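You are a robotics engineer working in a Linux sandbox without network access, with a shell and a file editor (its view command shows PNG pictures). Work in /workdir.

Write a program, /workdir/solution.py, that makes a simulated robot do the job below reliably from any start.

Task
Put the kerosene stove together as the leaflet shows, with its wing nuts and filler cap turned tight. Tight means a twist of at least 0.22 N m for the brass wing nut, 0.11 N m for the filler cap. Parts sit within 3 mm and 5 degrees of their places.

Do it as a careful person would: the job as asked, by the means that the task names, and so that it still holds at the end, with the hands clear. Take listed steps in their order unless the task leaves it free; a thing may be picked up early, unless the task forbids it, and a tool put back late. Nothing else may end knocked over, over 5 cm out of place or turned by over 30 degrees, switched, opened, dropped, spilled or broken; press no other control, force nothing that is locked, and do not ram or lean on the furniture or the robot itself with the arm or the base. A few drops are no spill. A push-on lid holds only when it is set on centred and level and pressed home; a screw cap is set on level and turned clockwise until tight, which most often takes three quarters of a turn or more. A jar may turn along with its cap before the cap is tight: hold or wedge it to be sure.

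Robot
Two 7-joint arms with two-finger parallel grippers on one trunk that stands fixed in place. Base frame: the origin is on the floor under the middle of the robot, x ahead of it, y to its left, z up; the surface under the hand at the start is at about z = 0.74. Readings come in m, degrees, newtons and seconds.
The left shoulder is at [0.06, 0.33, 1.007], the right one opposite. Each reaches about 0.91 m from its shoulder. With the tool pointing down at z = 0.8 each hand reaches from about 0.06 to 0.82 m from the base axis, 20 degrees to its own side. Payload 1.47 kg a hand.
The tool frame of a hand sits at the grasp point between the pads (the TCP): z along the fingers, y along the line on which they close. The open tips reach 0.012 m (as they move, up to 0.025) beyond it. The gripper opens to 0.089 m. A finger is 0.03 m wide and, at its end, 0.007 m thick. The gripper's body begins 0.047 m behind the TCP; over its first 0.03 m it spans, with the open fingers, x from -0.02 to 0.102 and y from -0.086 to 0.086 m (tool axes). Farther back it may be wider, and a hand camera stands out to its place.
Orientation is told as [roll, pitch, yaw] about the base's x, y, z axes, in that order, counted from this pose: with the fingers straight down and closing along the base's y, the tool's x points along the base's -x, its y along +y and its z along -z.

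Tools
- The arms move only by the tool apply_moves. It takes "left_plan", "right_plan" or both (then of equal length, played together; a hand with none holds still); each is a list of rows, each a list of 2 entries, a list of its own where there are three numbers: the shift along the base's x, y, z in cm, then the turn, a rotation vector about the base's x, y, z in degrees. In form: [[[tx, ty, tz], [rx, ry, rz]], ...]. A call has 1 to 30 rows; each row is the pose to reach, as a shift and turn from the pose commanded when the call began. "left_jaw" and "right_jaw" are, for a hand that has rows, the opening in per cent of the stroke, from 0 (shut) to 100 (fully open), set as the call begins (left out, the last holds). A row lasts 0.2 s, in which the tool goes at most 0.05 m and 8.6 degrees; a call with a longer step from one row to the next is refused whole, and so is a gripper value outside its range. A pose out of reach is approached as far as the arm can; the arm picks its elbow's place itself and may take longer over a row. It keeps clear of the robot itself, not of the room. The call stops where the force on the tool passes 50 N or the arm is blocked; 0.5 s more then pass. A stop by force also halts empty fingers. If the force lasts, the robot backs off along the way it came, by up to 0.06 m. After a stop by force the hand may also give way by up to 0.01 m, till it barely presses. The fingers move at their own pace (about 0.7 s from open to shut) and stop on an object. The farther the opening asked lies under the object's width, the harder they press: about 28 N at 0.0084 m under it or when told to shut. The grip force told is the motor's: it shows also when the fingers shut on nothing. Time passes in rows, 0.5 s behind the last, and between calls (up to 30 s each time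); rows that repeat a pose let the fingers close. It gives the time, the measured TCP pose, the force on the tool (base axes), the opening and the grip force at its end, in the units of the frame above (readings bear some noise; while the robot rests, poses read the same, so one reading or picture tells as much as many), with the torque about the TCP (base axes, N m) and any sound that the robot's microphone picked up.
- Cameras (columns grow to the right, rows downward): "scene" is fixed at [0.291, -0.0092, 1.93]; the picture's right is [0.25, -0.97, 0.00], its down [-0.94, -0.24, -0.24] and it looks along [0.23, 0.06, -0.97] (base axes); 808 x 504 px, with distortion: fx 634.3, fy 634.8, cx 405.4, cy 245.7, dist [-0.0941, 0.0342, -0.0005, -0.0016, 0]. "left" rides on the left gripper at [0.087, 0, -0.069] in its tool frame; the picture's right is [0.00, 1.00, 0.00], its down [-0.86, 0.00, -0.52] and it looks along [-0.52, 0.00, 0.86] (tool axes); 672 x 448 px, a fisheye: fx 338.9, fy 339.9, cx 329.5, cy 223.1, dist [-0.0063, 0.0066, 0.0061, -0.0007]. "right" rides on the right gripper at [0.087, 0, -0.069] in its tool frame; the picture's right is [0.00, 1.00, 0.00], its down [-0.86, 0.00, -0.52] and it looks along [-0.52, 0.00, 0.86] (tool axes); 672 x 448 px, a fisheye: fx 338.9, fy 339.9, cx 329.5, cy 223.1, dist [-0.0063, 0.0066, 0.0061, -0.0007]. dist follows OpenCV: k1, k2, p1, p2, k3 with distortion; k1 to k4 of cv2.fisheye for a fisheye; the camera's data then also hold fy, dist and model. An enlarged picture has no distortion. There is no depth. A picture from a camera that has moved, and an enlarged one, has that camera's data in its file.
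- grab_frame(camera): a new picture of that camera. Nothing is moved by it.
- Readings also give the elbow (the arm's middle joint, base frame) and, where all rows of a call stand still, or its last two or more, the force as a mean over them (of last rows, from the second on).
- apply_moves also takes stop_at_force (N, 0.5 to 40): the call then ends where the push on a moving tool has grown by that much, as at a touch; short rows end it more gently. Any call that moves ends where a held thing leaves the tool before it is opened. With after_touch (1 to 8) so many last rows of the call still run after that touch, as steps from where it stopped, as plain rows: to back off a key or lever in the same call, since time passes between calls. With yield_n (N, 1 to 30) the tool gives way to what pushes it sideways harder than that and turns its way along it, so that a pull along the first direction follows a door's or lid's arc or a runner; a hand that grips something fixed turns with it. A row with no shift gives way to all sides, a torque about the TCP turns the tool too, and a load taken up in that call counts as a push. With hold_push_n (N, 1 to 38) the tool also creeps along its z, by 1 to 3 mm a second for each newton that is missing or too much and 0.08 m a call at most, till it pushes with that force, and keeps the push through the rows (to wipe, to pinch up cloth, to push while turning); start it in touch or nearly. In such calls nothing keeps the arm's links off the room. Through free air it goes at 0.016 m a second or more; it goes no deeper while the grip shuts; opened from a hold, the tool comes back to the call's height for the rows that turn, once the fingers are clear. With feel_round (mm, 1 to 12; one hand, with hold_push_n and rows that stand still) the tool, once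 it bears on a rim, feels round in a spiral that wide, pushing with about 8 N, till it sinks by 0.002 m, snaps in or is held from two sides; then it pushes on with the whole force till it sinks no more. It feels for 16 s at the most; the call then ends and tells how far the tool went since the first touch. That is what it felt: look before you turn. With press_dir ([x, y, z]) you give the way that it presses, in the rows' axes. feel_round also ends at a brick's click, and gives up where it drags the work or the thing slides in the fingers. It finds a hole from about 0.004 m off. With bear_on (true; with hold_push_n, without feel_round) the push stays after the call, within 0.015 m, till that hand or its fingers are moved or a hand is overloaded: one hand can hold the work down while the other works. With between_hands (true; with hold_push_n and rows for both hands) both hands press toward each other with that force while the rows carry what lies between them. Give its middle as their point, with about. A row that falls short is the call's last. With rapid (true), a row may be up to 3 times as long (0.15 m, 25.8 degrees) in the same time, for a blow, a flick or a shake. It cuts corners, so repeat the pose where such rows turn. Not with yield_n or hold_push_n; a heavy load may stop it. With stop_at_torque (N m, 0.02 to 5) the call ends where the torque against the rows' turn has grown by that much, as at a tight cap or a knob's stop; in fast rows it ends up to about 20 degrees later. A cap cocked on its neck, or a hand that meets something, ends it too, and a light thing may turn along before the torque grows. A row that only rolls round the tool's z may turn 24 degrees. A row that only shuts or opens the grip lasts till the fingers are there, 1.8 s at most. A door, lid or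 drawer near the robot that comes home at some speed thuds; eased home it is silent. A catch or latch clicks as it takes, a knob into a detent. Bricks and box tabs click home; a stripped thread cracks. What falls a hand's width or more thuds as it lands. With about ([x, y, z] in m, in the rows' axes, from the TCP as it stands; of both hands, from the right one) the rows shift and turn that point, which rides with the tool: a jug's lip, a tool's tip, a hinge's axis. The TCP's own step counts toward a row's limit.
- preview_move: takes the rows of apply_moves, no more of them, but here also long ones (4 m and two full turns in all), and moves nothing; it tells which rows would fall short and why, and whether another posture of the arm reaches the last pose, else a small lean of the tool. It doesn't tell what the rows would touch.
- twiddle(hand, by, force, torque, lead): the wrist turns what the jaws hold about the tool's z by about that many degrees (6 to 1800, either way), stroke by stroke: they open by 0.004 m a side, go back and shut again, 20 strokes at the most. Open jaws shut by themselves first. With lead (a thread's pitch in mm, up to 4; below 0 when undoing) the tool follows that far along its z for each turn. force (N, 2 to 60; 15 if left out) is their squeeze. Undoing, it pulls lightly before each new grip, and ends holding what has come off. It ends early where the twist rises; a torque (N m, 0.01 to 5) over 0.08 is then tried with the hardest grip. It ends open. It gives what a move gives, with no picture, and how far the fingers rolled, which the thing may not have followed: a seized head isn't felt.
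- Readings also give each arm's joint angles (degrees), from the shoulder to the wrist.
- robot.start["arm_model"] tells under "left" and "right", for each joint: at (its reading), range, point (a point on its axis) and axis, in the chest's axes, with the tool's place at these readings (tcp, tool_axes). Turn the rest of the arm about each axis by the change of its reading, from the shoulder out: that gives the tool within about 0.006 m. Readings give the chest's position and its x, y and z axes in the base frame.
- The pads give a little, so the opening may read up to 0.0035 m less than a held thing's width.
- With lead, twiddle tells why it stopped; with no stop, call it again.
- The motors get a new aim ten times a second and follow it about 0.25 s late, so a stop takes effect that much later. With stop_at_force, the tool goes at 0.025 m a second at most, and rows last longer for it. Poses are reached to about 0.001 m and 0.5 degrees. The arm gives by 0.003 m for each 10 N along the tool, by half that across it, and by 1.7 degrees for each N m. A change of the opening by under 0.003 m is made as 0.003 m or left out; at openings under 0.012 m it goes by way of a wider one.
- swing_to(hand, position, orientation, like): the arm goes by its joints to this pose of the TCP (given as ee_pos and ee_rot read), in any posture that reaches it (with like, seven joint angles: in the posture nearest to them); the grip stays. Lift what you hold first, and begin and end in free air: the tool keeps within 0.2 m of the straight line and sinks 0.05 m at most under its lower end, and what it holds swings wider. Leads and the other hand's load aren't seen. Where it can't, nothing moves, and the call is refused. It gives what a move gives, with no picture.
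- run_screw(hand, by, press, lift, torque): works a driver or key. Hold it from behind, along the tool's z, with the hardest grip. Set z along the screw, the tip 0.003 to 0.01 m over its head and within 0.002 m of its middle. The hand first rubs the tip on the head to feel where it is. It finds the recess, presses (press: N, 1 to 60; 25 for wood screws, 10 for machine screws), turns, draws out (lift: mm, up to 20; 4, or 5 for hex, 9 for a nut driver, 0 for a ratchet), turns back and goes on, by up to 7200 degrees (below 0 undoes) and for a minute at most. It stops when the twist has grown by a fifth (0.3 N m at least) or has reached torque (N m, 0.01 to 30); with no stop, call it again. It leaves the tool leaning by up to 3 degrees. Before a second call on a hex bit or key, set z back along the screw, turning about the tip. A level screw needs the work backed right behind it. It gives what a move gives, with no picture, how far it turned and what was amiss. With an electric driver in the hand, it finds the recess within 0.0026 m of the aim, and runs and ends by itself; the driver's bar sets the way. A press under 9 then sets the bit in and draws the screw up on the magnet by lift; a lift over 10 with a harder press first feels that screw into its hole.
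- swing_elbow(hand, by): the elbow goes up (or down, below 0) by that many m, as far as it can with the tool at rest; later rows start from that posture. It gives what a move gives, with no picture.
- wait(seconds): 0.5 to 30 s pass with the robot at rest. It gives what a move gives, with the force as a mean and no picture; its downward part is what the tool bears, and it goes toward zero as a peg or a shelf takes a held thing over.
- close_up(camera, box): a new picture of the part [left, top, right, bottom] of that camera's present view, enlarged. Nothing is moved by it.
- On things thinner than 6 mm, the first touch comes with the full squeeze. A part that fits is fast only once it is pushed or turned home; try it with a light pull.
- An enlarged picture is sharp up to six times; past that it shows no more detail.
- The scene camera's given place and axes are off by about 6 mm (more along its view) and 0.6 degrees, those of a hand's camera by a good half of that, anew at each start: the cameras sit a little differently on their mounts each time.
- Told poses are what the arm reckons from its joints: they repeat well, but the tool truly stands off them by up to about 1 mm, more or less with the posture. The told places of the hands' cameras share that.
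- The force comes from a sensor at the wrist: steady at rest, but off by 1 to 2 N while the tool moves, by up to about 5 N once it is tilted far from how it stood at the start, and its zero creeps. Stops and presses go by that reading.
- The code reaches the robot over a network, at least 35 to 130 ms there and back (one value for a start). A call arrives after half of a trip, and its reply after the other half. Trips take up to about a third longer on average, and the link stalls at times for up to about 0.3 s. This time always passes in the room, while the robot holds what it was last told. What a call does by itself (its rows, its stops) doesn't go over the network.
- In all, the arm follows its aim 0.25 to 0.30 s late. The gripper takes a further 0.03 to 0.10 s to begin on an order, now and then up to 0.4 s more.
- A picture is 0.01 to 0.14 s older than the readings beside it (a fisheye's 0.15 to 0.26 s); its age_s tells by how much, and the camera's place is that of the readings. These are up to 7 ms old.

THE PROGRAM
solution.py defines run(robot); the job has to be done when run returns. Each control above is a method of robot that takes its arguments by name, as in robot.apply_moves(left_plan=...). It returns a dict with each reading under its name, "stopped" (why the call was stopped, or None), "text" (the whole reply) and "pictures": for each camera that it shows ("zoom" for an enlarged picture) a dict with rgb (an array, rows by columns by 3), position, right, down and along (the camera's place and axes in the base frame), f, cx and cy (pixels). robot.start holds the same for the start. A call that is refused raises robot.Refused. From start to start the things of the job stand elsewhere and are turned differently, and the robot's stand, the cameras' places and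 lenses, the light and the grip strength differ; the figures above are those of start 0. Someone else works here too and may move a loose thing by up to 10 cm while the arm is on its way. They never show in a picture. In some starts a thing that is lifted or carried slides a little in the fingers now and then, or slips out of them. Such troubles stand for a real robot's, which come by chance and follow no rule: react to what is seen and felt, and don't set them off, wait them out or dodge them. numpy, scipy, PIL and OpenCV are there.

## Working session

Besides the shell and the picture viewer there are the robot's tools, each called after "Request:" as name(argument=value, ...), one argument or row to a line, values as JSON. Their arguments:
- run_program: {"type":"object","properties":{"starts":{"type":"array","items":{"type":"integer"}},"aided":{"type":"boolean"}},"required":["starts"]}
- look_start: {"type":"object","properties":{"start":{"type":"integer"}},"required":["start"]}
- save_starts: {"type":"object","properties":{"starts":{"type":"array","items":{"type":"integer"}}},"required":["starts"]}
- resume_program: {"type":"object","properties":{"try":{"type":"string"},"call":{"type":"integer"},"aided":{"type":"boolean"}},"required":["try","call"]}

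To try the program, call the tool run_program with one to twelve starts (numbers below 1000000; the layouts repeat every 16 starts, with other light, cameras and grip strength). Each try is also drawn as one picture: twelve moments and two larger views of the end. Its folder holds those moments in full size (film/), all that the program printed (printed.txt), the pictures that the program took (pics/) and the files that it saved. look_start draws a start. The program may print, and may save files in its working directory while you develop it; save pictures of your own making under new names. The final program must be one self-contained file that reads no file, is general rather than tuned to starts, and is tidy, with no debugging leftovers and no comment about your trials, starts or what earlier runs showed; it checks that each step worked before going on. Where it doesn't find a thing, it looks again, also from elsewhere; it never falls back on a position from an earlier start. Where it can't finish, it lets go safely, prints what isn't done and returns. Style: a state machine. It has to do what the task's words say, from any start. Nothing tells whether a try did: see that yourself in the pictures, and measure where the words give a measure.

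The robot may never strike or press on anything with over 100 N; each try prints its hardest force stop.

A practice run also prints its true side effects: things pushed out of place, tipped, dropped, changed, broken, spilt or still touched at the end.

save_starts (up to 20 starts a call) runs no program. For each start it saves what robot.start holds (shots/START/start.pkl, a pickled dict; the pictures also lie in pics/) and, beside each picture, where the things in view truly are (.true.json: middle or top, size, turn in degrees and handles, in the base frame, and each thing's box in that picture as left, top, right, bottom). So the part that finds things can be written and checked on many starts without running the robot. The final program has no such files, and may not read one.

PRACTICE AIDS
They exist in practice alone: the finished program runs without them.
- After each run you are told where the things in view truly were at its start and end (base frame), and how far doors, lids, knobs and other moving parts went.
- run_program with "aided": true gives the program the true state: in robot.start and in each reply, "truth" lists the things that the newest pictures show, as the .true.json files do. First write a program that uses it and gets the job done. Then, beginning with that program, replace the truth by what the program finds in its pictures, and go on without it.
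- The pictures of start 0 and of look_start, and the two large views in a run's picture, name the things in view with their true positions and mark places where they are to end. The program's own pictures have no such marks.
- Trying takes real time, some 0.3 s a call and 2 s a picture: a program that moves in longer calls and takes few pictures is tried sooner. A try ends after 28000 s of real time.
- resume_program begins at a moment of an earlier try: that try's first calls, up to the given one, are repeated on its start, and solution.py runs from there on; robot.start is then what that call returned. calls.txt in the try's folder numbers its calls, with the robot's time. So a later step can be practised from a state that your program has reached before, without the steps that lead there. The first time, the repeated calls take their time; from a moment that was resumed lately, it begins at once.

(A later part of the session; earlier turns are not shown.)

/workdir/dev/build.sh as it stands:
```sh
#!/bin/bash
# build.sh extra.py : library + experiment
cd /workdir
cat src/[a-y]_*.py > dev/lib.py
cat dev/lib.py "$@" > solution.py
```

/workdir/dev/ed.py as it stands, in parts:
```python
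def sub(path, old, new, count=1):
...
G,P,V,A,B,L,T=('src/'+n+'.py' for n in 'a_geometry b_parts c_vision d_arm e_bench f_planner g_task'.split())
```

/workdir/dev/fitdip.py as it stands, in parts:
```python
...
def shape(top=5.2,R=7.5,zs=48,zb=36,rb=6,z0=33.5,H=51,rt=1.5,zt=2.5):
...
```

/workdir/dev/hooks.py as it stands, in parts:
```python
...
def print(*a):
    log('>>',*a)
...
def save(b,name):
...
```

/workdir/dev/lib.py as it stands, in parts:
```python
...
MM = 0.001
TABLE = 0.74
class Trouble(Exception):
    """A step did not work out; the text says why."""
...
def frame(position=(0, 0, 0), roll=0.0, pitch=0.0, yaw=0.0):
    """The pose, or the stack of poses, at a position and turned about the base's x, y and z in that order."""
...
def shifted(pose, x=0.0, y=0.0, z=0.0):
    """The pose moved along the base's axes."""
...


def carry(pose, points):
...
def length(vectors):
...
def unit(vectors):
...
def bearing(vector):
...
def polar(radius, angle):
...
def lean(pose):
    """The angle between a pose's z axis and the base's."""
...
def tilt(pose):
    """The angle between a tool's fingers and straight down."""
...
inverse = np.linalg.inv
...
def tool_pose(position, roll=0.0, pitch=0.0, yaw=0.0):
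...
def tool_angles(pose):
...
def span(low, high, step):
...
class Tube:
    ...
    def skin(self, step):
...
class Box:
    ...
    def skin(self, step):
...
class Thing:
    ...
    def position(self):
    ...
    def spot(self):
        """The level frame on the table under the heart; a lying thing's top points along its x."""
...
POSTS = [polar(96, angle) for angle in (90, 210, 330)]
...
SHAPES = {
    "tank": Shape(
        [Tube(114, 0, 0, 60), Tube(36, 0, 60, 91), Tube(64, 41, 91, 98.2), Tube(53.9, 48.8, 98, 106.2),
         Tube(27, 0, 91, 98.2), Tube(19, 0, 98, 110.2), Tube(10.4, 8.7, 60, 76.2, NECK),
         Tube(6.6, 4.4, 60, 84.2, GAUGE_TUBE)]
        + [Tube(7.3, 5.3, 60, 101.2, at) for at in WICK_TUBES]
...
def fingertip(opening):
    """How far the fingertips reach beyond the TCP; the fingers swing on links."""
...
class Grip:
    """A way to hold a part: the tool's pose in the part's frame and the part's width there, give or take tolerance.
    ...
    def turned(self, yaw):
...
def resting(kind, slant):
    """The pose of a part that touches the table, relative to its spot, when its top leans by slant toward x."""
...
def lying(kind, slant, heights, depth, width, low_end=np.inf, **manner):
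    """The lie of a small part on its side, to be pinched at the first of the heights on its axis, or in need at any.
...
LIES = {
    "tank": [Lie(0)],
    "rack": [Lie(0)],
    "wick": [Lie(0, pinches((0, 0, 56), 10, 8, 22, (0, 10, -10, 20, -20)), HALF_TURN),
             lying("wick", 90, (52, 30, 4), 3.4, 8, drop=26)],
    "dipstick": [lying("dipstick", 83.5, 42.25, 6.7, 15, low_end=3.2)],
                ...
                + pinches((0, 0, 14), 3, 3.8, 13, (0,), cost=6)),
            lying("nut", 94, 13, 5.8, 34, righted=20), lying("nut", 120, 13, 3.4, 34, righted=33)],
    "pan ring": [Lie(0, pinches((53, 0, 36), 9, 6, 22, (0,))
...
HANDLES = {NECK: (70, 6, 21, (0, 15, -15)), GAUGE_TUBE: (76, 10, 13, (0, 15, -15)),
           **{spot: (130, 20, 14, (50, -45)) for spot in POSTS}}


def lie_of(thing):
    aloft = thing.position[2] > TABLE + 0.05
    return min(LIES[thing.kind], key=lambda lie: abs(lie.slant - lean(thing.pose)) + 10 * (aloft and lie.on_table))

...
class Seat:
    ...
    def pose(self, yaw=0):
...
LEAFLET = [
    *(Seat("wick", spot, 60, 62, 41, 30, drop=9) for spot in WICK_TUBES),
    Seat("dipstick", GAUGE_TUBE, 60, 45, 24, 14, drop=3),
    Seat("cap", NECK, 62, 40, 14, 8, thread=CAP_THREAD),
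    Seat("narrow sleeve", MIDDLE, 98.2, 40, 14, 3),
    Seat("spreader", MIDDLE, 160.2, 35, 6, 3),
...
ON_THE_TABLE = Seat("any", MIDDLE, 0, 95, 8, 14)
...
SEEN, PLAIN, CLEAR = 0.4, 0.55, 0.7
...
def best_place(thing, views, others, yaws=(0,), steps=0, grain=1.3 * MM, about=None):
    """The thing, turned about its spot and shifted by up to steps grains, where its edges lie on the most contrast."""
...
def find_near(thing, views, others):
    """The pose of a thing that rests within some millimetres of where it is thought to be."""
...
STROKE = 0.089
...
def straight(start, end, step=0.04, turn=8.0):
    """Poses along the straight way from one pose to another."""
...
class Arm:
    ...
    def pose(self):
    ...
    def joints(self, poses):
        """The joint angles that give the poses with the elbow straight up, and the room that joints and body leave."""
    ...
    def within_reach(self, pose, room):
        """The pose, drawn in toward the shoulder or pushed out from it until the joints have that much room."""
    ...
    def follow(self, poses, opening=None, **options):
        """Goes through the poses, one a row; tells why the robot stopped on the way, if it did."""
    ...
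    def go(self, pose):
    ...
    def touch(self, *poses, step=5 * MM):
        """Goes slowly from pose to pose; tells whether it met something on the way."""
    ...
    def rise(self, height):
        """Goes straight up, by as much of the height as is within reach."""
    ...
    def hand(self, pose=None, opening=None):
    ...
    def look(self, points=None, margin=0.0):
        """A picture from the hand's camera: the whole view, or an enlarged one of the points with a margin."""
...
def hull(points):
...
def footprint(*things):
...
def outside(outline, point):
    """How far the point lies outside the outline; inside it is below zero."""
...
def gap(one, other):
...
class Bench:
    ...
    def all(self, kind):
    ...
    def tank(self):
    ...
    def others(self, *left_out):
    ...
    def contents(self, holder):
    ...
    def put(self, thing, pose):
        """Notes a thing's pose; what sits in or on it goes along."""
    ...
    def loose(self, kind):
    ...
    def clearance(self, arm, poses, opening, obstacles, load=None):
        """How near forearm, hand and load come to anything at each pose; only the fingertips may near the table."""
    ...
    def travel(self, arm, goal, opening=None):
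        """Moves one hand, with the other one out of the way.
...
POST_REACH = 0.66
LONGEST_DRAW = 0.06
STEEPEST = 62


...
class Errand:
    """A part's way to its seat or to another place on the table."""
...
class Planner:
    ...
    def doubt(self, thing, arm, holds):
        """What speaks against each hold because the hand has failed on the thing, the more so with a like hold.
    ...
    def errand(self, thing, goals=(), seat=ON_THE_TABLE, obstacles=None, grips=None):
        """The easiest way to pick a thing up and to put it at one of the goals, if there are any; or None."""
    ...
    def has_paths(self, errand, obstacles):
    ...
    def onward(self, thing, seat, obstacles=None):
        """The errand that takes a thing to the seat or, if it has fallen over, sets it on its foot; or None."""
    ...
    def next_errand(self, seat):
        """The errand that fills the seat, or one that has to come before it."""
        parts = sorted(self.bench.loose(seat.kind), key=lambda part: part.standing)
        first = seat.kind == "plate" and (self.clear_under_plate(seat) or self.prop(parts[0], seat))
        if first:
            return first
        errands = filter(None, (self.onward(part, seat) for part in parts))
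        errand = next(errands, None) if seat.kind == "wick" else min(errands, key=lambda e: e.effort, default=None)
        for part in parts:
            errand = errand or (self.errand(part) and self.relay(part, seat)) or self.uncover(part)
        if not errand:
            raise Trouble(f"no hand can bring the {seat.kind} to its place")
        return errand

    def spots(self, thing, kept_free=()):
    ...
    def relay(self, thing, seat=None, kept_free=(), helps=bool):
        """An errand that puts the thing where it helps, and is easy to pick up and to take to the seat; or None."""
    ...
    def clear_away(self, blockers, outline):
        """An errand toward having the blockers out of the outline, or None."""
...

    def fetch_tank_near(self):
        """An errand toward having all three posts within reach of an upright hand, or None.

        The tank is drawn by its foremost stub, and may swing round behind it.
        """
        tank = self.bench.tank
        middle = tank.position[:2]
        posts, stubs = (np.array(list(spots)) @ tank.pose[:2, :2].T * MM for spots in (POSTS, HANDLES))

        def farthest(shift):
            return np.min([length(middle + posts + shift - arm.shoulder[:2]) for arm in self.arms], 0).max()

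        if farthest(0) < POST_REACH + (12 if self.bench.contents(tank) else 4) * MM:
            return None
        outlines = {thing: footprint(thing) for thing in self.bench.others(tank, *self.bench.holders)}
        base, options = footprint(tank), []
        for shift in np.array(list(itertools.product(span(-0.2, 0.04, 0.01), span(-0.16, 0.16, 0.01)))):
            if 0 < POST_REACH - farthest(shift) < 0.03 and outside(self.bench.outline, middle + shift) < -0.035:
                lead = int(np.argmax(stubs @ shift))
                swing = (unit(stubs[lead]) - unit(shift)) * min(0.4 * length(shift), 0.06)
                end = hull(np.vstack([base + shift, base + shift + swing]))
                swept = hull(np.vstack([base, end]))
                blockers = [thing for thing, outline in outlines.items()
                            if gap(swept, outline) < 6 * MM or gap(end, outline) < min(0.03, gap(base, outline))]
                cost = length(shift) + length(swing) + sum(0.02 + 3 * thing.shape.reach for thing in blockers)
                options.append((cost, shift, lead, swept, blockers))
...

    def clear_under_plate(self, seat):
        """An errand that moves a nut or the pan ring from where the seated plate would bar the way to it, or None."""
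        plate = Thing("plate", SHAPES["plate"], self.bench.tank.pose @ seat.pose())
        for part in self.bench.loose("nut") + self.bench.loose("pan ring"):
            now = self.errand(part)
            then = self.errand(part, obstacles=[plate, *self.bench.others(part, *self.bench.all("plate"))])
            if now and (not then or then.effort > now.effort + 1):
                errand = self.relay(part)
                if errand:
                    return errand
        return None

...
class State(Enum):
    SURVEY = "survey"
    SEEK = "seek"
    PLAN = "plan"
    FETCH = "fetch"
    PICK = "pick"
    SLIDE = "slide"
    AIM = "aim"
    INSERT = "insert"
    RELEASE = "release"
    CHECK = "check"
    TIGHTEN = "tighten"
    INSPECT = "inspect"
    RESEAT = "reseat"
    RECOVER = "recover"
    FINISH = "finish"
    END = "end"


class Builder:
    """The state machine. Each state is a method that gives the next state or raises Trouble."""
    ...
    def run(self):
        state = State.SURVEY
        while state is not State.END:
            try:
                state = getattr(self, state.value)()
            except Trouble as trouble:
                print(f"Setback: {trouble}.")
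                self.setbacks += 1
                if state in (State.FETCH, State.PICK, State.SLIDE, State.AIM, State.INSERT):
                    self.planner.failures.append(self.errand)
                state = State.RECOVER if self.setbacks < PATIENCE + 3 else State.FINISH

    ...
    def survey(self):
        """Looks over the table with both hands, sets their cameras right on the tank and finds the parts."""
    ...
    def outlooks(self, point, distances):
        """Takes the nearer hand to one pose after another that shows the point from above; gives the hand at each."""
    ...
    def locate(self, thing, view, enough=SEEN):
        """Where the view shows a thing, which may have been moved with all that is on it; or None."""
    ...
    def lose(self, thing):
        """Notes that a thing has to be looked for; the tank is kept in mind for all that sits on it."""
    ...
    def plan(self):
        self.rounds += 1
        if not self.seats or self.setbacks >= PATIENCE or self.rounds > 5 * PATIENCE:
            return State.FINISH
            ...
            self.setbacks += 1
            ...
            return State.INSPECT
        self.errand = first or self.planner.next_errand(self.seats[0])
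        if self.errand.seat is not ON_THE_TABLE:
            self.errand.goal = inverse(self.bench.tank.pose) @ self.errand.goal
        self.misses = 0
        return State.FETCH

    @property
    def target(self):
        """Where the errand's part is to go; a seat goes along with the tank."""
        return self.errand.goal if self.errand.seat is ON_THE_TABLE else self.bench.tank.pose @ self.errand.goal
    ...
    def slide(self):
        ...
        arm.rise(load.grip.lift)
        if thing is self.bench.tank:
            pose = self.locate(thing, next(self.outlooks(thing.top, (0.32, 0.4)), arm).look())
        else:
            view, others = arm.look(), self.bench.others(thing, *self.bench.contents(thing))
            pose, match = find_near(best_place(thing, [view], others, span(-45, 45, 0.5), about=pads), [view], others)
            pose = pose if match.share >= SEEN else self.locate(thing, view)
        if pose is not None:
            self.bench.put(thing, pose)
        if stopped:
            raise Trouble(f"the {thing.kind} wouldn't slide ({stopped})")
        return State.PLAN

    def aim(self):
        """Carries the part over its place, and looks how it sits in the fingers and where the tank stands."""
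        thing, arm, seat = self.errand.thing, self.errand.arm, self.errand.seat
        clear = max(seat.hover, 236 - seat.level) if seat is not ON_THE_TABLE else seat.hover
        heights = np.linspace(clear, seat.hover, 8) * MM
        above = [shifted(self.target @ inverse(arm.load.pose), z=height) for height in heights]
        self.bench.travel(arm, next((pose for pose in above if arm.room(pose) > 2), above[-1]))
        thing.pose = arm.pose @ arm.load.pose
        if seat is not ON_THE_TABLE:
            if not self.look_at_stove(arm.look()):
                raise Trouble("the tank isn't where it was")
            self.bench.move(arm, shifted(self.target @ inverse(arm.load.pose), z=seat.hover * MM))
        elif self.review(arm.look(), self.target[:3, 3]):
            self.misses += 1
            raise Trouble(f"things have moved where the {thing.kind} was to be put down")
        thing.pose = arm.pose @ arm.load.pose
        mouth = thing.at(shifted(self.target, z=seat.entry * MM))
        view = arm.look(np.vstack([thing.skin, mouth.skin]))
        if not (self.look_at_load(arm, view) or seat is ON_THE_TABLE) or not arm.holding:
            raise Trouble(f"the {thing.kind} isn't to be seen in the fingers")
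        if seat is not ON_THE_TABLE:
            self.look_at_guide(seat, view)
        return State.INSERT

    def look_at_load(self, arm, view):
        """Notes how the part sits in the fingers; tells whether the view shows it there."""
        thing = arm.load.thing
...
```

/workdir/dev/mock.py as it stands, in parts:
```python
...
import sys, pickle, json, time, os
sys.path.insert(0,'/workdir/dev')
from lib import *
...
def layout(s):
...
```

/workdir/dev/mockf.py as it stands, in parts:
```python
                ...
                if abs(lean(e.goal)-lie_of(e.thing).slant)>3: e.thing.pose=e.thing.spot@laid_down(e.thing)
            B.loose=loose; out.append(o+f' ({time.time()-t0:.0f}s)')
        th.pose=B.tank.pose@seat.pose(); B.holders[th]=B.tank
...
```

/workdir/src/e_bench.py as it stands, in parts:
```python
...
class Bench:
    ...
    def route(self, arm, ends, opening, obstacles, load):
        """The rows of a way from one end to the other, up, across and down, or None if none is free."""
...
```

```bash
cd /workdir && python3 - <<'E'
import cv2,glob,re,numpy as np
sel=[f'runs/071_start195/pics/{n}.png' for n in ('429_right','438_right','440_right','444_right')]
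ims=[]
for f in sel:
    im=cv2.resize(cv2.imread(f),(336,224)); cv2.putText(im,f.split('/')[-1][:-4],(3,15),0,0.5,(0,255,255),1); ims.append(im)
cv2.imwrite('v/f195.png',np.hstack(ims))
E
cat dev/slips.py | head -30; grep -h "didn't come up\|left the tool" runs/0[5-7]*/printed.txt | sed 's/^#[0-9]* //; s/(stopped.*//' | sort | uniq -c | sort -rn
cat > dev/c187.py <<'E'
from mock import *
def T(k,x,y,yaw,slant=0): return Thing(k,SHAPES[k],frame((x,y,TABLE),yaw=yaw)@resting(k,slant) if slant else frame((x,y,TABLE),yaw=yaw))
def s187():
    b=layout(75); B=b.bench
    B.things=[T('tank',.609,.171,-90),T('plate',.755,.42,-90),T('rack',.555,.45,-94),T('dipstick',.53,.385,-9,83.5),T('chimney',.619,-.06,0),T('wide sleeve',.589,-.206,0),T('narrow sleeve',.635,-.354,0),T('pan ring',.814,-.156,0),T('nut',.682,.583,-80),T('spreader',.773,-.327,0),T('wick',.667,.288,-19,90)]
    B.holders={}; return b,B.things[-1]
def s194():
    b=layout(82); B=b.bench
    B.things=[T('tank',.619,.107,-173),T('rack',.443,.253,-89),T('pan ring',.651,-.25,6),T('plate',0,0,0),T('chimney',0,0,0),T('nut',.472,.068,91)]
    B.things[3].pose=B.tank.pose@LEAFLET[-5].pose(); B.things[4].pose=B.tank.pose@LEAFLET[-6].pose(); B.holders={t:B.tank for t in B.things[3:5]}
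    return b,B.things[-1]
if __name__=='__main__':
  for f in (s187,s194):
    b,th=f(); B=b.bench; print(th.kind,'gap',gap(footprint(th),footprint(B.tank)),b.planner.errand(th) is not None)
    for obst,name in ((B.others(th),'all'),([B.tank,*B.holders],'stove')):
      rows=[]
      for g in lie_of(th).grips:
        for a in b.arms:
            p=(th.pose@g.pose)[None]
            c=[B.clearance(a,shifted(p,z=h),g.opening,obst)[0]*1000 for h in (0,.025,.05,.08,.11,.14,.17,.2)]
            room=min(a.room(p)[0],a.room(shifted(p,z=g.lift))[0])
            rows.append((min(min(c),room),a.side[0],tool_angles(p[0]).round(),g.opening*1000,round(room),np.round(c)))
      print(name)
      for r in sorted(rows,key=lambda r:-r[0])[:4]: print('  ',*r[1:])
E
cd dev && python3 c187.py
```

```text
import glob,re,sys,os
tot=0
for d in sorted(glob.glob('/workdir/runs/0*')):
    if not os.path.exists(d+'/log.txt') or int(os.path.basename(d)[:3])<int(sys.argv[1]): continue
    L=open(d+'/log.txt').read().splitlines(); st=''; last=''; er=''; tot+=1
    end=[l for l in L if l.startswith('>> The stove is') or l.startswith('>> Not done')]
    for l in L:
        if l.startswith('=='): st=l.split()[1]
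        if l.startswith('  errand'): er=' '.join(l.split()[1:4])
        if l.startswith('#'): last=l
        if l.startswith('>> Setback') and re.search("left the tool|didn't come up|slipped|in the fingers",l):
            m=re.match(r'#(\d+) t(\d+) (\S+).* P(\S+) R(\S+)',last); row=re.search(r'row (\d+)',l)
            print(os.path.basename(d),f'#{m[1]} t{m[2]}',st,er,m[3],'row',row and row[1],'P',m[4],'|',l[12:50] if not row else '','=>','OK' if end and 'stove is' in end[0] else 'FAIL')
print(tot)
      9 Setback: the right hand was stopped on its way 
      8 Setback: the left hand was stopped on its way 
      7 Setback: the spreader didn't come up with the hand.
      7 Setback: the nut didn't come up with the hand.
      5 Setback: the wick didn't come up with the hand.
      4 Setback: the wide sleeve didn't come up with the hand.
      4 Setback: the pan ring didn't come up with the hand.
      4 Setback: the narrow sleeve didn't come up with the hand.
      3 Setback: the plate wouldn't slide 
      2 Setback: the chimney didn't come up with the hand.
      1 Setback: the plate didn't come up with the hand.
wick gap 0.011685238207197473 False
all
   l [   0.   -0. -109.] 76.0 34 [-1.  2.  2. 26. 30. 30. 30. 30.]
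   l [   0.   10. -109.] 76.0 31 [-3.  5.  9. 27. 30. 30. 30. 30.]
   l [ 0. 10. 71.] 76.0 36 [-5. -5.  1. 29. 30. 30. 30. 30.]
   l [   0.  -10. -109.] 76.0 36 [-5. -5.  1. 29. 30. 30. 30. 30.]
stove
   l [   0.   -0. -109.] 76.0 34 [-1.  2.  2. 26. 30. 30. 30. 30.]
   l [   0.   10. -109.] 76.0 31 [-3.  5.  9. 27. 30. 30. 30. 30.]
   l [ 0. 10. 71.] 76.0 36 [-5. -5.  1. 29. 30. 30. 30. 30.]
   l [   0.  -10. -109.] 76.0 36 [-5. -5.  1. 29. 30. 30. 30. 30.]
nut gap 0.03121545054685401 True
all
   r [ -0. -30.   1.] 44.0 12 [13. 13. 17. 21. 27. 20.  6. 20.]
   r [  0. -20.   1.] 44.0 12 [16. 16.  6.  5. 18. 20. 10. 17.]
   l [ -0. -30.   1.] 44.0 4 [13. 13. 17. 21. 27. 20.  6. 20.]
   l [  0. -20.   1.] 44.0 2 [16. 16.  6.  5. 18. 20. 10. 17.]
stove
   r [ -0. -30.   1.] 44.0 12 [13. 13. 17. 21. 27. 20.  6. 20.]
   r [  0. -20.   1.] 44.0 12 [16. 16.  6.  5. 18. 20. 10. 17.]
   l [ -0. -30.   1.] 44.0 4 [13. 13. 17. 21. 27. 20.  6. 20.]
   l [  0. -20.   1.] 44.0 2 [16. 16.  6.  5. 18. 20. 10. 17.]
```

View /workdir/v/f195.png

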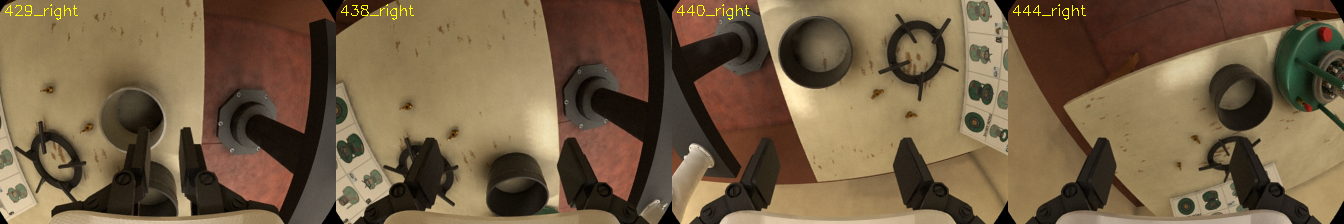

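```bash
cd /workdir && sed -n 95,170p src/e_bench.py && cd dev && cat > c194.py <<'E'
from c187 import *
b,th=s194(); B=b.bench; P=b.planner
seat=LEAFLET[-2]
t=time.time(); e=P.errand(th); print('errand',e.arm.side,e.effort)
print('onward',P.onward(th,seat)); e=P.relay(th,seat); print('relay',e and (e.arm.side,e.goal[:3,3]),time.time()-t)
e=P.errand(th); a=e.arm; g=e.grip
ob=B.others(th)+[o.hand(o.rest_pose,STROKE) for o in b.arms if o is not a]
above=shifted(th.pose@g.pose,z=g.lift)
print(a.joints(above)[0].round(), B.route(a,np.array([a.rest_pose,above]),g.opening,ob,None) is not None)
for z in (0,.05,.1,.15,.2,.25,.3): p=shifted(above,z=z)[None]; print(z,a.room(p).round(),(B.clearance(a,p,g.opening,ob)*1000).round(),a.joints(p)[0].round())
E
python3 c194.py
```

```text
    def obstacles(self, arm):
        return self.others(arm.load and arm.load.thing) + [other.hand() for other in self.arms if other is not arm]

    def route(self, arm, ends, opening, obstacles, load):
        """The rows of a way from one end to the other, up, across and down, or None if none is free."""
        clearance = functools.partial(self.clearance, arm, opening=opening, obstacles=obstacles, load=load)
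        slack, tightest = clearance(ends), min(0, arm.room(ends).min() - 1)

        def ways():
            low, high = np.sort(ends[:, 2, 3])
            if length(ends[1, :2, 3] - ends[0, :2, 3]) < 0.05:
                yield ends
            for height, room in itertools.product([*np.arange(high, 1.24, 0.035), *span(high, low, 0.05)[1:]], (2, 15)):
                climbs = [[arm.within_reach(shifted(end, z=share * max(0, height - end[2, 3])), share * room)
                           for share in (0.25, 0.5, 0.75, 1)] for end in ends]
                across = arm.swept(np.array([climb[-1] for climb in climbs]), 0.15, 40)[:-1]
                yield np.array([ends[0], *climbs[0], *(arm.within_reach(pose, room) for pose in across),
                                *climbs[1][::-1], ends[1]])

        for way in ways():
            poses = arm.swept(way, 0.015, 6)
            allowed = [room + 0.2 * (length(shifts[:, :2]) + 2 * MM * length(turns))
                       for room, (shifts, turns) in zip(slack, (step_between(poses, end) for end in ends))]
            needed = np.minimum(np.min(allowed, 0), ROOMY) - 3 * MM
            if arm.room(poses).min() >= tightest and all(
                    (clearance(poses[part::4]) >= needed[part::4]).all() for part in range(min(4, len(poses)))):
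                pace = load.grip.pace if load else 1
                return arm.swept(way, 0.04 * pace, 8 * pace)
        return None

    def move(self, arm, goal, opening=None):
        """Takes the hand, and what it holds, to the goal, if need be by way of its rest pose."""
        widest, obstacles = max(arm.opening, opening or 0), self.obstacles(arm)
        for stops in ([arm.aim, goal], [arm.aim, arm.rest_pose, goal]):
            legs = [self.route(arm, np.array(ends), widest, obstacles, arm.load) for ends in itertools.pairwise(stops)]
            if all(leg is not None for leg in legs):
                stopped = arm.follow(np.vstack([*legs, goal[None]]), opening)
                if stopped:
                    raise Trouble(f"the {arm.side} hand was stopped on its way ({stopped})")
                return
        raise NoWay(f"the {arm.side} hand has no free way")

    def park(self, arm):
        if not arm.is_at(arm.rest_pose):
            self.move(arm, arm.rest_pose)

    def travel(self, arm, goal, opening=None):
        """Moves one hand, with the other one out of the way.

        Rows may twist the shoulder where the upper arm passes upright, so from rest it leans over by a swing.
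        If the wrist winds up at the same time they may throw the elbow out; an empty hand then goes by way of rest.
        """
        for other in self.arms:
            if other is not arm:
                self.park(other)
        now, then = arm.joints(np.array([arm.aim, goal]))[0]
        forward = then[1] > 0
        awkward = arm.twisted or (now[1] > 0 and not forward and then[6] < -85)
        if not arm.reaches_as_it_is(shifted(goal, z=0.1)) if arm.load else awkward or arm.is_at(arm.rest_pose):
            self.park(arm)
            if arm.twisted or not forward:
                arm.swing(arm.round_shoulder(0, 0.31, REST_HEIGHT))
            if forward:
                arm.swing(arm.round_shoulder(0, 0.53, REST_HEIGHT))
        self.move(arm, goal, opening)

    def viewpoints(self, arm, point, distances):
        """Free poses from which the hand's camera faces the point, with the camera's lean from upright for each."""
        grid = np.array(list(itertools.product(range(0, 360, 20), (-15, 0, 15, 30, 45), (-25, 0, 25), distances)))
        poses = tool_pose((0, 0, 0), grid[:, 2], grid[:, 1], grid[:, 0])
        cameras = poses @ CAMERA
        poses[:, :3, 3] = point - grid[:, 3:] * cameras[:, :3, 2] - cameras[:, :3, 3]
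        poses = poses[(arm.room(poses) > 8) & (poses[:, 2, 3] > TABLE + 0.14)]
        if len(poses):
            poses = poses[self.clearance(arm, poses, arm.opening, self.obstacles(arm)) >= ROOMY]
        return poses, tilt(poses @ CAMERA)
errand right 6.29985110793338
onward None
relay None 98.07681584358215
[  48.   18.    0.  116.  -26.   35. -114.] False
0 [23.] [19.] [[  48.   18.    0.  116.  -26.   35. -114.]]
0.05 [30.] [18.] [[  48.   13.    0.  113.  -22.   42. -117.]]
0.1 [31.] [13.] [[  49.   10.    0.  109.  -20.   49. -121.]]
0.15 [29.] [30.] [[  49.    8.    0.  104.  -18.   56. -123.]]
0.2 [26.] [30.] [[  50.    7.    0.   97.  -17.   64. -126.]]
0.25 [24.] [30.] [[  50.    7.    0.   88.  -16.   72. -128.]]
0.3 [22.] [30.] [[  50.    9.    0.   77.  -15.   80. -130.]]
```

```bash
cd /workdir && sed -n 140,190p src/d_arm.py; awk '/def release/{f=1} /def tighten/{f=0} f' src/g_task.py | head -70; grep -n -A4 "^def polar\|^def straight\|^def tool_pose" src/a_geometry.py
```

```text
        shares = np.linspace(0, len(knots) - 1, 60 * len(knots) - 59)
        for _ in range(2):
            heading, radius, height, roll, pitch, spin = (np.interp(shares, range(len(knots)), k) for k in knots.T)
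            offset = np.c_[radius * np.cos(np.radians(heading)), radius * np.sin(np.radians(heading)), height]
            poses = tool_pose(self.shoulder + offset, roll, pitch, spin + heading + 180)
            shifts, turns = step_between(poses[:-1], poses[1:])
            rows = np.r_[0, np.cumsum(np.maximum(length(shifts) / step, length(turns) / turn) + 1e-9)]
            shares = np.interp(np.linspace(0, rows[-1], math.ceil(rows[-1]) + 1), rows, shares)
        return poses[1:]

    def follow(self, poses, opening=None, **options):
        """Goes through the poses, one a row; tells why the robot stopped on the way, if it did."""
        poses = np.reshape(poses, (-1, 4, 4))
        if opening is not None:
            options[f"{self.side}_jaw"] = float(np.clip(100 * opening / STROKE, 0, 100))
        while len(poses):
            shifts, turns = step_between(self.aim, poses[:30])
            for index in range(1, len(turns)):
                if length(turns[index] - turns[index - 1]) > 180:
                    turns[index] *= 1 - 360 / length(turns[index])
            count = max(1, int(np.argmax(np.r_[length(turns), 360] > 200)))
            rows = [[(100 * shift).tolist(), turn.tolist()] for shift, turn in zip(shifts[:count], turns[:count])]
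            stopped = self.link.call("apply_moves", **{f"{self.side}_plan": rows}, **options)["stopped"]
            self.aim, poses = poses[count - 1], poses[count:]
            if stopped or not self.is_at(self.aim):
                self.aim = self.pose
                return stopped or "it fell short"
        return None

    def is_at(self, pose):
        shift, turn = step_between(self.pose, pose)
        return length(shift) < 8 * MM and length(turn) < 5

    @property
    def twisted(self):
        """Whether the shoulder has wound itself up, so that its first joint may soon reach a stop."""
        return abs(self.reading("joint angles")[0] - self.joints(self.pose)[0][0]) > 70

    def reaches_as_it_is(self, poses):
        """Whether the poses need no other posture: on a twisted shoulder the elbow can't go to the side."""
        hub = poses[..., :3, 3] - self.HAND[0] * poses[..., :3, 2] - self.shoulder
        return self.twisted * np.hypot(hub[..., 1], length(hub[..., ::2]) - self.UPPER[0]) < 0.425

    def go(self, pose):
        return self.follow(straight(self.aim, pose, 0.015))

    def touch(self, *poses, step=5 * MM):
        """Goes slowly from pose to pose; tells whether it met something on the way."""
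        legs = [straight(*ends, step) for ends in itertools.pairwise([self.aim, *poses])]
        return bool(self.follow(np.vstack(legs), stop_at_force=4.0))

    def release(self):
        thing, arm, seat = self.errand.thing, self.errand.arm, self.errand.seat
        load, arm.load, thing.pose = arm.load, None, self.target
        arm.set_jaws(load.grip.release)
        arm.rise(min(0.06, seat.hover * MM - seat.rest))
        if seat is not ON_THE_TABLE:
            return State.CHECK
        if abs(lean(thing.pose) - lie_of(thing).slant) < 3:
            return State.PLAN
        self.lose(thing)
        return State.SEEK

    def check(self):
        """Looks whether the part sits in its place, from other sides too if the first view leaves a doubt."""
        thing, seat = self.errand.thing, self.errand.seat
        seated = self.looks_seated(self.errand.arm)
        for arm in [] if seated else self.outlooks(thing.top, (0.22, 0.28, 0.34)):
            self.look_at_stove(arm.look())
            seated = self.looks_seated(arm)
            if seated:
                break
        if not seated:
            self.lose(thing)
            raise Trouble(f"the {thing.kind} doesn't sit in its place")
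        self.bench.holders[thing] = self.bench.tank
        if seat.thread:
            self.placed = thing
        else:
            self.tick_off()
        return State.PLAN

    def looks_seated(self, arm):
        thing, seat = self.errand.thing, self.errand.seat
        slack = seat.thread.slack * MM if seat.thread else 0
        view = arm.look(thing.at(shifted(self.target, z=slack)).skin)
        self.look_at_guide(seat, view)
        thing.pose = shifted(self.target, z=slack)
        spread = (0.7 * MM, 0.7 * MM, 3 * MM, 1.5, 1.5, 5)
        pose, match = fit(thing, [view], self.bench.others(thing), spread, reaches=COARSE)
        shift = thing.at(pose).middle - thing.middle
        return (match.share >= PLAIN and match.count >= 12 and length(shift[:2]) < 3 * MM and lean(pose) < 5
                and abs(shift[2]) < (8 if seat.thread else 3) * MM)

    def tick_off(self):
        print(f"Done: {self.seats.pop(0).kind}.")
        self.placed, self.setbacks, self.rounds = None, 0, 0

    # Screwing

87:def polar(radius, angle):
88-    return radius * math.cos(math.radians(angle)), radius * math.sin(math.radians(angle))
89-
90-
91-def around(point, half):
--
110:def tool_pose(position, roll=0.0, pitch=0.0, yaw=0.0):
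111-    return frame(position, roll, pitch, yaw) @ FINGERS_DOWN
112-
113-
114-def tool_angles(pose):
```

```bash
cd /workdir/dev && python3 - <<'E'
from ed import *
# upside-down nut
sub('src/b_parts.py','''            lying("nut", 94, 13, 5.8, 34, righted=20), lying("nut", 120, 13, 3.4, 34, righted=33)],''',
'''            lying("nut", 94, 13, 5.8, 34, righted=20), lying("nut", 120, 13, 3.4, 34, righted=33),
            lying("nut", 180, 13, 3.4, 34, righted=94, turns=(0, 180))],''')
sub('src/b_parts.py','''           **{spot: (130, 20, 14, (50, -45)) for spot in POSTS}}
''','''           **{spot: (130, 20, 14, (50, -45)) for spot in POSTS}}
RUN_UP = 0.02
SHOVES = [Grip(tool_pose((-SHAPES["tank"].radius - RUN_UP, 0, 0.044), 0, -slant)
               @ frame((15 * MM, 0, -fingertip(0)), yaw=yaw), 0, 0, draws=True)
          for slant in (15, 25, 35, 45) for yaw in (0, 180)]
''')
# leaning hand backs out
sub('src/e_bench.py','''        """The rows of a way from one end to the other, up, across and down, or None if none is free."""
''','''        """The rows of a way from one end to the other, up, across and down, or None if none is free.

        In need, a leaning hand draws back as it climbs.
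        """
''')
sub('src/e_bench.py','''            for height, room in itertools.product([*np.arange(high, 1.24, 0.035), *span(high, low, 0.05)[1:]], (2, 15)):
                climbs = [[arm.within_reach(shifted(end, z=share * max(0, height - end[2, 3])), share * room)
                           for share in (0.25, 0.5, 0.75, 1)] for end in ends]
''','''            heights = [*np.arange(high, 1.24, 0.035), *span(high, low, 0.05)[1:]]
            for back, height, room in itertools.product((0, 0.1)[:1 + (tilt(ends).max() > 12)], heights, (2, 15)):
                climbs = [[arm.within_reach(shifted(end, *-back * end[:2, 2], share * max(0, height - end[2, 3])),
                                            share * room) for share in (0.25, 0.5, 0.75, 1)] for end in ends]
''')
# planner
sub('src/f_planner.py','''LONGEST_DRAW = 0.06
''','''LONGEST_DRAW = 0.06
ELBOW_ROOM = 0.06
''')
sub('src/f_planner.py','''        """The errand that fills the seat, or one that has to come before it."""''','''        """The errand that fills the seat, or one that has to come before it; or None."""''')
sub('src/f_planner.py','''        if not errand:
            raise Trouble(f"no hand can bring the {seat.kind} to its place")
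        return errand
''','''        return errand or next(filter(None, map(self.make_room, parts)), None)
''')
sub('src/f_planner.py','''    def fetch_tank_near(self):
''','''    def overreach(self, shift):
        """By how much the farthest post is beyond the reach of an upright hand, once the tank is shifted."""
        posts = carry(self.bench.tank.pose, np.c_[POSTS, np.zeros(3)] * MM)[:, :2] + shift
        return np.min([length(posts - arm.shoulder[:2]) for arm in self.arms], 0).max() - POST_REACH

    def fetch_tank_near(self):
''')
sub('src/f_planner.py','''        middle = tank.position[:2]
        posts, stubs = (np.array(list(spots)) @ tank.pose[:2, :2].T * MM for spots in (POSTS, HANDLES))

        def farthest(shift):
            return np.min([length(middle + posts + shift - arm.shoulder[:2]) for arm in self.arms], 0).max()

        if farthest(0) < POST_REACH + (12 if self.bench.contents(tank) else 4) * MM:
            return None
''','''        if self.overreach(0) < (12 if self.bench.contents(tank) else 4) * MM:
            return None
        middle, stubs = tank.position[:2], np.array(list(HANDLES)) @ tank.pose[:2, :2].T * MM
''')
sub('src/f_planner.py','if 0 < POST_REACH - farthest(shift) < 0.03 and','if -0.03 < self.overreach(shift) < 0 and')
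sub('src/f_planner.py','''    def clear_under_plate(self, seat):
''','''    def make_room(self, part):
        """An errand toward pushing the tank away from a part that lies close beside it, or None."""
        bench, tank, outline = self.bench, self.bench.tank, footprint(part)
        if part.skin[:, 2].min() > TABLE + 0.04:
            return None
        outlines = {thing: footprint(thing) for thing in bench.others(tank, part, *bench.holders)}
        base, options = footprint(tank), []
        for shift in np.array([polar(far, heading) for far in (0.02, 0.04, 0.06) for heading in range(0, 360, 10)]):
            x, y = tank.position[:2] + shift
            gain = min(gap(hull(base + shift), outline), ELBOW_ROOM) - gap(base, outline)
            too_far_back = shift[0] > 0 and x + tank.shape.radius + 0.06 > np.interp(y, bench.across, bench.back)
            if gain > 7 * MM and outside(bench.outline, (x, y)) < -0.035 and not too_far_back:
                swept = hull(np.vstack([base, base + shift]))
                blockers = [thing for thing, other in outlines.items()
                            if gap(swept, other) < min(0.01, gap(base, other) - MM)]
                cost = 0.3 * length(shift) - gain + 0.04 * len(blockers) + 0.2 * (self.overreach(shift) > 8 * MM)
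                options.append((cost, shift, swept, blockers))
        for _, shift, swept, blockers in sorted(options, key=lambda option: option[0]):
            errand = self.shove(shift)
            if errand and blockers:
                errand = self.clear_away(blockers, swept)
            if errand:
                return errand
        return None

    def shove(self, shift):
        """The errand that pushes the tank by the shift, with shut fingers at its wall; or None."""
        bench, tank, options = self.bench, self.bench.tank, []
        for arm, grip in itertools.product(self.arms, SHOVES):
            grip = grip.turned(bearing(shift) - bearing(tank.pose[:3, 0]))
            start = tank.pose @ grip.pose
            nearly, end = (shifted(start, *far * unit(shift))[None] for far in (RUN_UP / 2, RUN_UP + length(shift)))
            if bench.clearance(arm, nearly, 0, [tank, *bench.contents(tank)])[0] > RUN_UP / 2 - MM:
                effort = (self.effort(arm, start[None], 0, grip.lift, bench.things) + self.doubt(tank, arm, grip.pose)
                          + self.effort(arm, end, 0, grip.lift, bench.others(tank, *bench.contents(tank))))[0]
                options.append(Errand(tank, arm, grip, shifted(tank.pose, *shift), ON_THE_TABLE, effort))
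        return next((option for option in sorted(options, key=lambda option: option.effort)
                     if option.effort < np.inf and self.has_paths(option, bench.things)), None)

    def clear_under_plate(self, seat):
''')
# states
sub('src/g_task.py','''    SLIDE = "slide"
''','''    SLIDE = "slide"
    SHOVE = "shove"
''')
sub('src/g_task.py','State.PICK, State.SLIDE, State.AIM','State.PICK, State.SLIDE, State.SHOVE, State.AIM')
sub('src/g_task.py','''        self.errand = first or self.planner.next_errand(self.seats[0])
        if self.errand.seat is not ON_THE_TABLE:
            self.errand.goal = inverse(self.bench.tank.pose) @ self.errand.goal
        self.misses = 0
        return State.FETCH
''','''        errand = first or self.planner.next_errand(self.seats[0])
        if not errand:
            self.lose(self.bench.loose(self.seats[0].kind)[0])
            raise Trouble(f"no hand can bring the {self.seats[0].kind} to its place")
        if errand.seat is not ON_THE_TABLE:
            errand.goal = inverse(self.bench.tank.pose) @ errand.goal
        self.errand, self.misses = errand, 0
        return State.FETCH if errand.grip.width else State.SHOVE
''')
sub('src/g_task.py','''        if thing is self.bench.tank:
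            pose = self.locate(thing, next(self.outlooks(thing.top, (0.32, 0.4)), arm).look())
        else:
            view, others = arm.look(), self.bench.others(thing, *self.bench.contents(thing))
            pose, match = find_near(best_place(thing, [view], others, span(-45, 45, 0.5), about=pads), [view], others)
            pose = pose if match.share >= SEEN else self.locate(thing, view)
        if pose is not None:
            self.bench.put(thing, pose)
        if stopped:
            raise Trouble(f"the {thing.kind} wouldn't slide ({stopped})")
        return State.PLAN
''','''        if thing is self.bench.tank:
            self.look_for_tank()
        else:
            view, others = arm.look(), self.bench.others(thing, *self.bench.contents(thing))
            pose, match = find_near(best_place(thing, [view], others, span(-45, 45, 0.5), about=pads), [view], others)
            pose = pose if match.share >= SEEN else self.locate(thing, view)
            if pose is not None:
                self.bench.put(thing, pose)
        if stopped:
            raise Trouble(f"the {thing.kind} wouldn't slide ({stopped})")
        return State.PLAN

    def shove(self):
        """Pushes the tank along the table with the shut fingers, and looks where it has come to stand."""
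        tank, arm, grip = self.errand.thing, self.errand.arm, self.errand.grip
        start, shift = tank.pose @ grip.pose, self.target[:2, 3] - tank.position[:2]
        run_up = RUN_UP * unit(shift)
        self.bench.travel(arm, shifted(start, z=grip.lift), grip.opening)
        if arm.touch(start):
            self.planner.blocked[arm].append(start)
            raise Trouble("the hand met something on its way down beside the tank")
        stopped = arm.follow(straight(start, shifted(start, *run_up + shift), 5 * MM), stop_at_force=35)
        arm.go(shifted(arm.aim, *-run_up))
        self.bench.put(tank, shifted(tank.pose, *arm.aim[:2, 3] - start[:2, 3]))
        arm.rise(grip.lift)
        self.look_for_tank()
        if stopped:
            raise Trouble(f"the tank wouldn't slide ({stopped})")
        return State.PLAN

    def look_for_tank(self):
        tank = self.bench.tank
        for arm in self.outlooks(tank.top, (0.32, 0.4)):
            pose = self.locate(tank, arm.look())
            if pose is not None:
                self.bench.put(tank, pose)
                break
''')
E
./build.sh; cat > c2.py <<'E'
from c187 import *
def d(e): return e and (e.thing.kind,e.arm.side,'shove' if not e.grip.width else 'grip',round(e.effort,1),((e.goal[:3,3]-e.thing.position)*1000).round(),tool_angles(e.thing.pose@e.grip.pose).round())
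if __name__=='__main__':
  for f,seat in ((s187,LEAFLET[5]),(s194,LEAFLET[-2])):
    b,th=f(); B=b.bench; P=b.planner
    t=time.time(); print('room',d(P.make_room(th)),time.time()-t)
    for i in range(5):
        t=time.time(); e=P.fetch_tank_near() or P.next_errand(seat); print(d(e),round(time.time()-t))
        if not e or e.seat is not ON_THE_TABLE: break
        B.put(e.thing,e.goal)
E
python3 c2.py; python3 -c "
from lib import *
print(SHAPES['tank'].radius)"
```

```text
room ('tank', 'left', 'shove', np.float64(2.1), array([-39., -46.,   0.]), array([   0.,  -15., -130.])) 0.7619099617004395
('tank', 'left', 'grip', np.float64(1.5), array([-10.,   0.,   0.]), array([  0.,  -0., 150.])) 1
('wick', 'left', 'grip', np.float64(9.7), array([-10., 259.,   0.]), array([   0.,   -0., -109.])) 17
('wick', 'left', 'grip', np.float64(12.4), array([ -59., -402.,   56.]), array([  0.,  35., -90.])) 1
room ('tank', 'left', 'shove', np.float64(0.9), array([14., 38.,  0.]), array([  0., -25.,  70.])) 0.9636452198028564
('nut', 'left', 'grip', np.float64(7.3), array([ 59.,  77., 192.]), array([  0., -20.,   1.])) 2
0.11400000000000002
```

```bash
cd /workdir/dev && cat > drop.py <<'E'
# offline: a part dropped beside the tank; does the planner get it seated?
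from c2 import *
import signal
def case(n):
    rng=np.random.default_rng(n); b=layout(64+n%16); B=b.bench; P=b.planner
    for i in range(12):
        e=P.fetch_tank_near()
        if not e: break
        B.put(e.thing,e.goal)
    kind=['wick','nut','nut','cap','wick','dipstick','nut','spreader'][(n//16+n)%8]
    for seat in LEAFLET:
        if seat.kind==kind and len(B.loose(kind))==1: break
        t=B.loose(seat.kind)[0]; t.pose=B.tank.pose@seat.pose(); B.holders[t]=B.tank
    th=B.loose(kind)[0]; B.holders.pop(th,None)
    lies=[l for l in LIES[kind] if not(kind=='wick' and l.slant==0)]
    for i in range(200):
        a=rng.uniform(0,360); g=rng.uniform(0,35); lie=lies[rng.integers(len(lies))]
        th.pose=frame((*(B.tank.position[:2]+polar(0.17+th.shape.reach,a)),TABLE),yaw=rng.uniform(0,360))@resting(kind,lie.slant)
        for _ in range(3): th.pose=shifted(th.pose,*polar(g*MM-gap(footprint(th),footprint(B.tank)),a))
        if outside(B.outline,th.position)<0 and all(gap(footprint(th),footprint(o))>0.003 for o in B.others(th,B.tank,*B.holders)): break
    out=[]; t0=time.time(); res='LOOP'
    for i in range(9):
        e=P.fetch_tank_near() or P.next_errand(seat)
        if not e: res='FAIL'; break
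        out.append(f"{e.thing.kind[:4]}{'!' if not e.grip.width else ''}:{e.arm.side[0]}{e.effort:.0f}")
        if e.seat is not ON_THE_TABLE: res='ok'; break
        l=lie_of(e.thing); B.put(e.thing,e.goal)
        if l.righted and abs(lean(e.goal)-l.slant)>5: e.thing.pose=e.thing.spot@resting(e.thing.kind,0 if l.righted<60 else LIES[e.thing.kind][1].slant)
    print(n,res,kind,lie.slant,f'a{a:.0f} g{g:.0f} over{P.overreach(0)*1000:.0f}',*out,f'{time.time()-t0:.0f}s',flush=True)
if __name__=='__main__':
    for n in map(int,sys.argv[1:]): case(n)
E
mkdir -p /tmp/d1 && cp lib.py mock.py c187.py c2.py drop.py /tmp/d1/ && sed -i "s#sys.path.insert(0,'/workdir/dev')##" /tmp/d1/mock.py && (cd /tmp/d1 && OMP_NUM_THREADS=1 OPENBLAS_NUM_THREADS=1 nohup python3 drop.py $(seq 0 47) > out.txt 2>&1 &) 
cat > exp_survey.py <<'E'

def run(robot):
    b=Builder(robot); _B[0]=b; b.survey(); save(b,'surveyed')
E
./build.sh dev/hooks.py dev/exp_survey.py; cd ..; sed -n '895,925p' runs/071_start190/calls.txt | tr '\n' '|'; ls runs/071_start190/pics | grep png | grep -E "^9[0-6]" | tr '\n' ' '
```

```text
895 1960.5 s apply_moves|896 1960.6 s grab_frame|897 1965.4 s apply_moves|898 1967.1 s swing_to|899 1971.0 s apply_moves|900 1971.0 s close_up|901 1976.9 s apply_moves|902 1977.0 s close_up|903 1990.3 s apply_moves|904 1990.4 s close_up|905 1994.5 s apply_moves|906 1994.5 s close_up|907 2004.8 s apply_moves|908 2006.0 s swing_to|909 2010.3 s apply_moves|910 2010.4 s close_up|911 2014.3 s apply_moves|912 2014.4 s close_up|913 2021.1 s apply_moves|914 2022.2 s swing_to|915 2027.8 s apply_moves|916 2027.9 s close_up|917 2034.0 s apply_moves|918 2034.1 s close_up|919 2046.3 s apply_moves|920 2046.4 s close_up|921 2052.4 s apply_moves|922 2052.5 s close_up|923 2060.9 s apply_moves|924 2061.9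 s swing_to|925 2065.5 s apply_moves|903_zoom.png 907_zoom.png 910_zoom.png 912_zoom.png 916_zoom.png 918_zoom.png 922_zoom.png 924_zoom.png 928_zoom.png 932_zoom.png 936_left.png 938_left.png 940_left.png 942_left.png 944_left.png 948_right.png 950_right.png 953_right.png 955_right.png 957_right.png 961_zoom.png 963_zoom.png 965_zoom.png 967_zoom.png 
```

Request:
resume_program(
  try="071_start187",
  call=1,
)

```text
start 187: the program crashed; ended at 1 s after 0 calls; force stops 0; side effects: none; picture: runs/072_start187/film.png
truly, at the start (base frame, m): stove tank middle [0.714, 0.162, 0.845], turned -89.0 degrees; stove wick middle [0.561, 0.54, 0.778], turned -94.0 degrees; stove wick middle [0.559, 0.508, 0.778], turned -94.0 degrees; stove wick middle [0.557, 0.476, 0.778], turned -94.0 degrees; stove wick middle [0.554, 0.444, 0.778], turned -94.0 degrees; stove wick middle [0.552, 0.413, 0.778], turned -94.0 degrees; stove wick middle [0.55, 0.381, 0.778], turned -94.0 degrees; fuel dipstick middle [0.513, 0.387, 0.746], turned -9.0 degrees; narrow flame sleeve middle [0.635, -0.354, 0.774], turned -13.0 degrees; flame spreader middle [0.773, -0.327, 0.754], turned -127.0 degrees; wide flame sleeve middle [0.589, -0.206, 0.779], turned -80.0 degrees; stove chimney middle [0.619, -0.06, 0.782], turned -93.0 degrees; stove top plate middle [0.755, 0.42, 0.746], turned -90.0 degrees; pan ring middle [0.814, -0.156, 0.76], turned -93.0 degrees; brass wing nut middle [0.682, 0.583, 0.749], turned -80.0 degrees; brass wing nut middle [0.559, 0.249, 0.749], turned 36.0 degrees
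truly, at the end (base frame, m): stove tank middle [0.714, 0.162, 0.845], turned -89.0 degrees; stove wick middle [0.561, 0.54, 0.778], turned -94.0 degrees; stove wick middle [0.559, 0.508, 0.778], turned -94.0 degrees; stove wick middle [0.557, 0.476, 0.778], turned -94.0 degrees; stove wick middle [0.554, 0.444, 0.778], turned -94.0 degrees; stove wick middle [0.552, 0.413, 0.778], turned -94.0 degrees; stove wick middle [0.55, 0.381, 0.778], turned -94.0 degrees; fuel dipstick middle [0.513, 0.387, 0.746], turned -9.0 degrees; narrow flame sleeve middle [0.635, -0.354, 0.774], turned -13.0 degrees; flame spreader middle [0.773, -0.327, 0.754], turned -127.0 degrees; wide flame sleeve middle [0.589, -0.206, 0.779], turned -80.0 degrees; stove chimney middle [0.619, -0.06, 0.782], turned -93.0 degrees; stove top plate middle [0.755, 0.42, 0.746], turned -90.0 degrees; pan ring middle [0.814, -0.156, 0.76], turned -93.0 degrees; brass wing nut middle [0.682, 0.583, 0.749], turned -80.0 degrees; brass wing nut middle [0.559, 0.249, 0.749], turned 36.0 degrees
Traceback (most recent call last):
  File "solution.py", line 2742, in run
    b=Builder(robot); _B[0]=b; b.survey(); save(b,'surveyed')
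  File "solution.py", line 2015, in __init__
    self.arms = [Arm(self.link, side) for side in ("left", "right")]
                 ~~~^^^^^^^^^^^^^^^^^
  File "solution.py", line 1246, in __init__
    self.lens = View(link.readings["pictures"][side], None, self.mount, None)
                     ~~~~~~~~~~~~~~~~~~~~~~~~~^^^^^^
KeyError: 'left'
```

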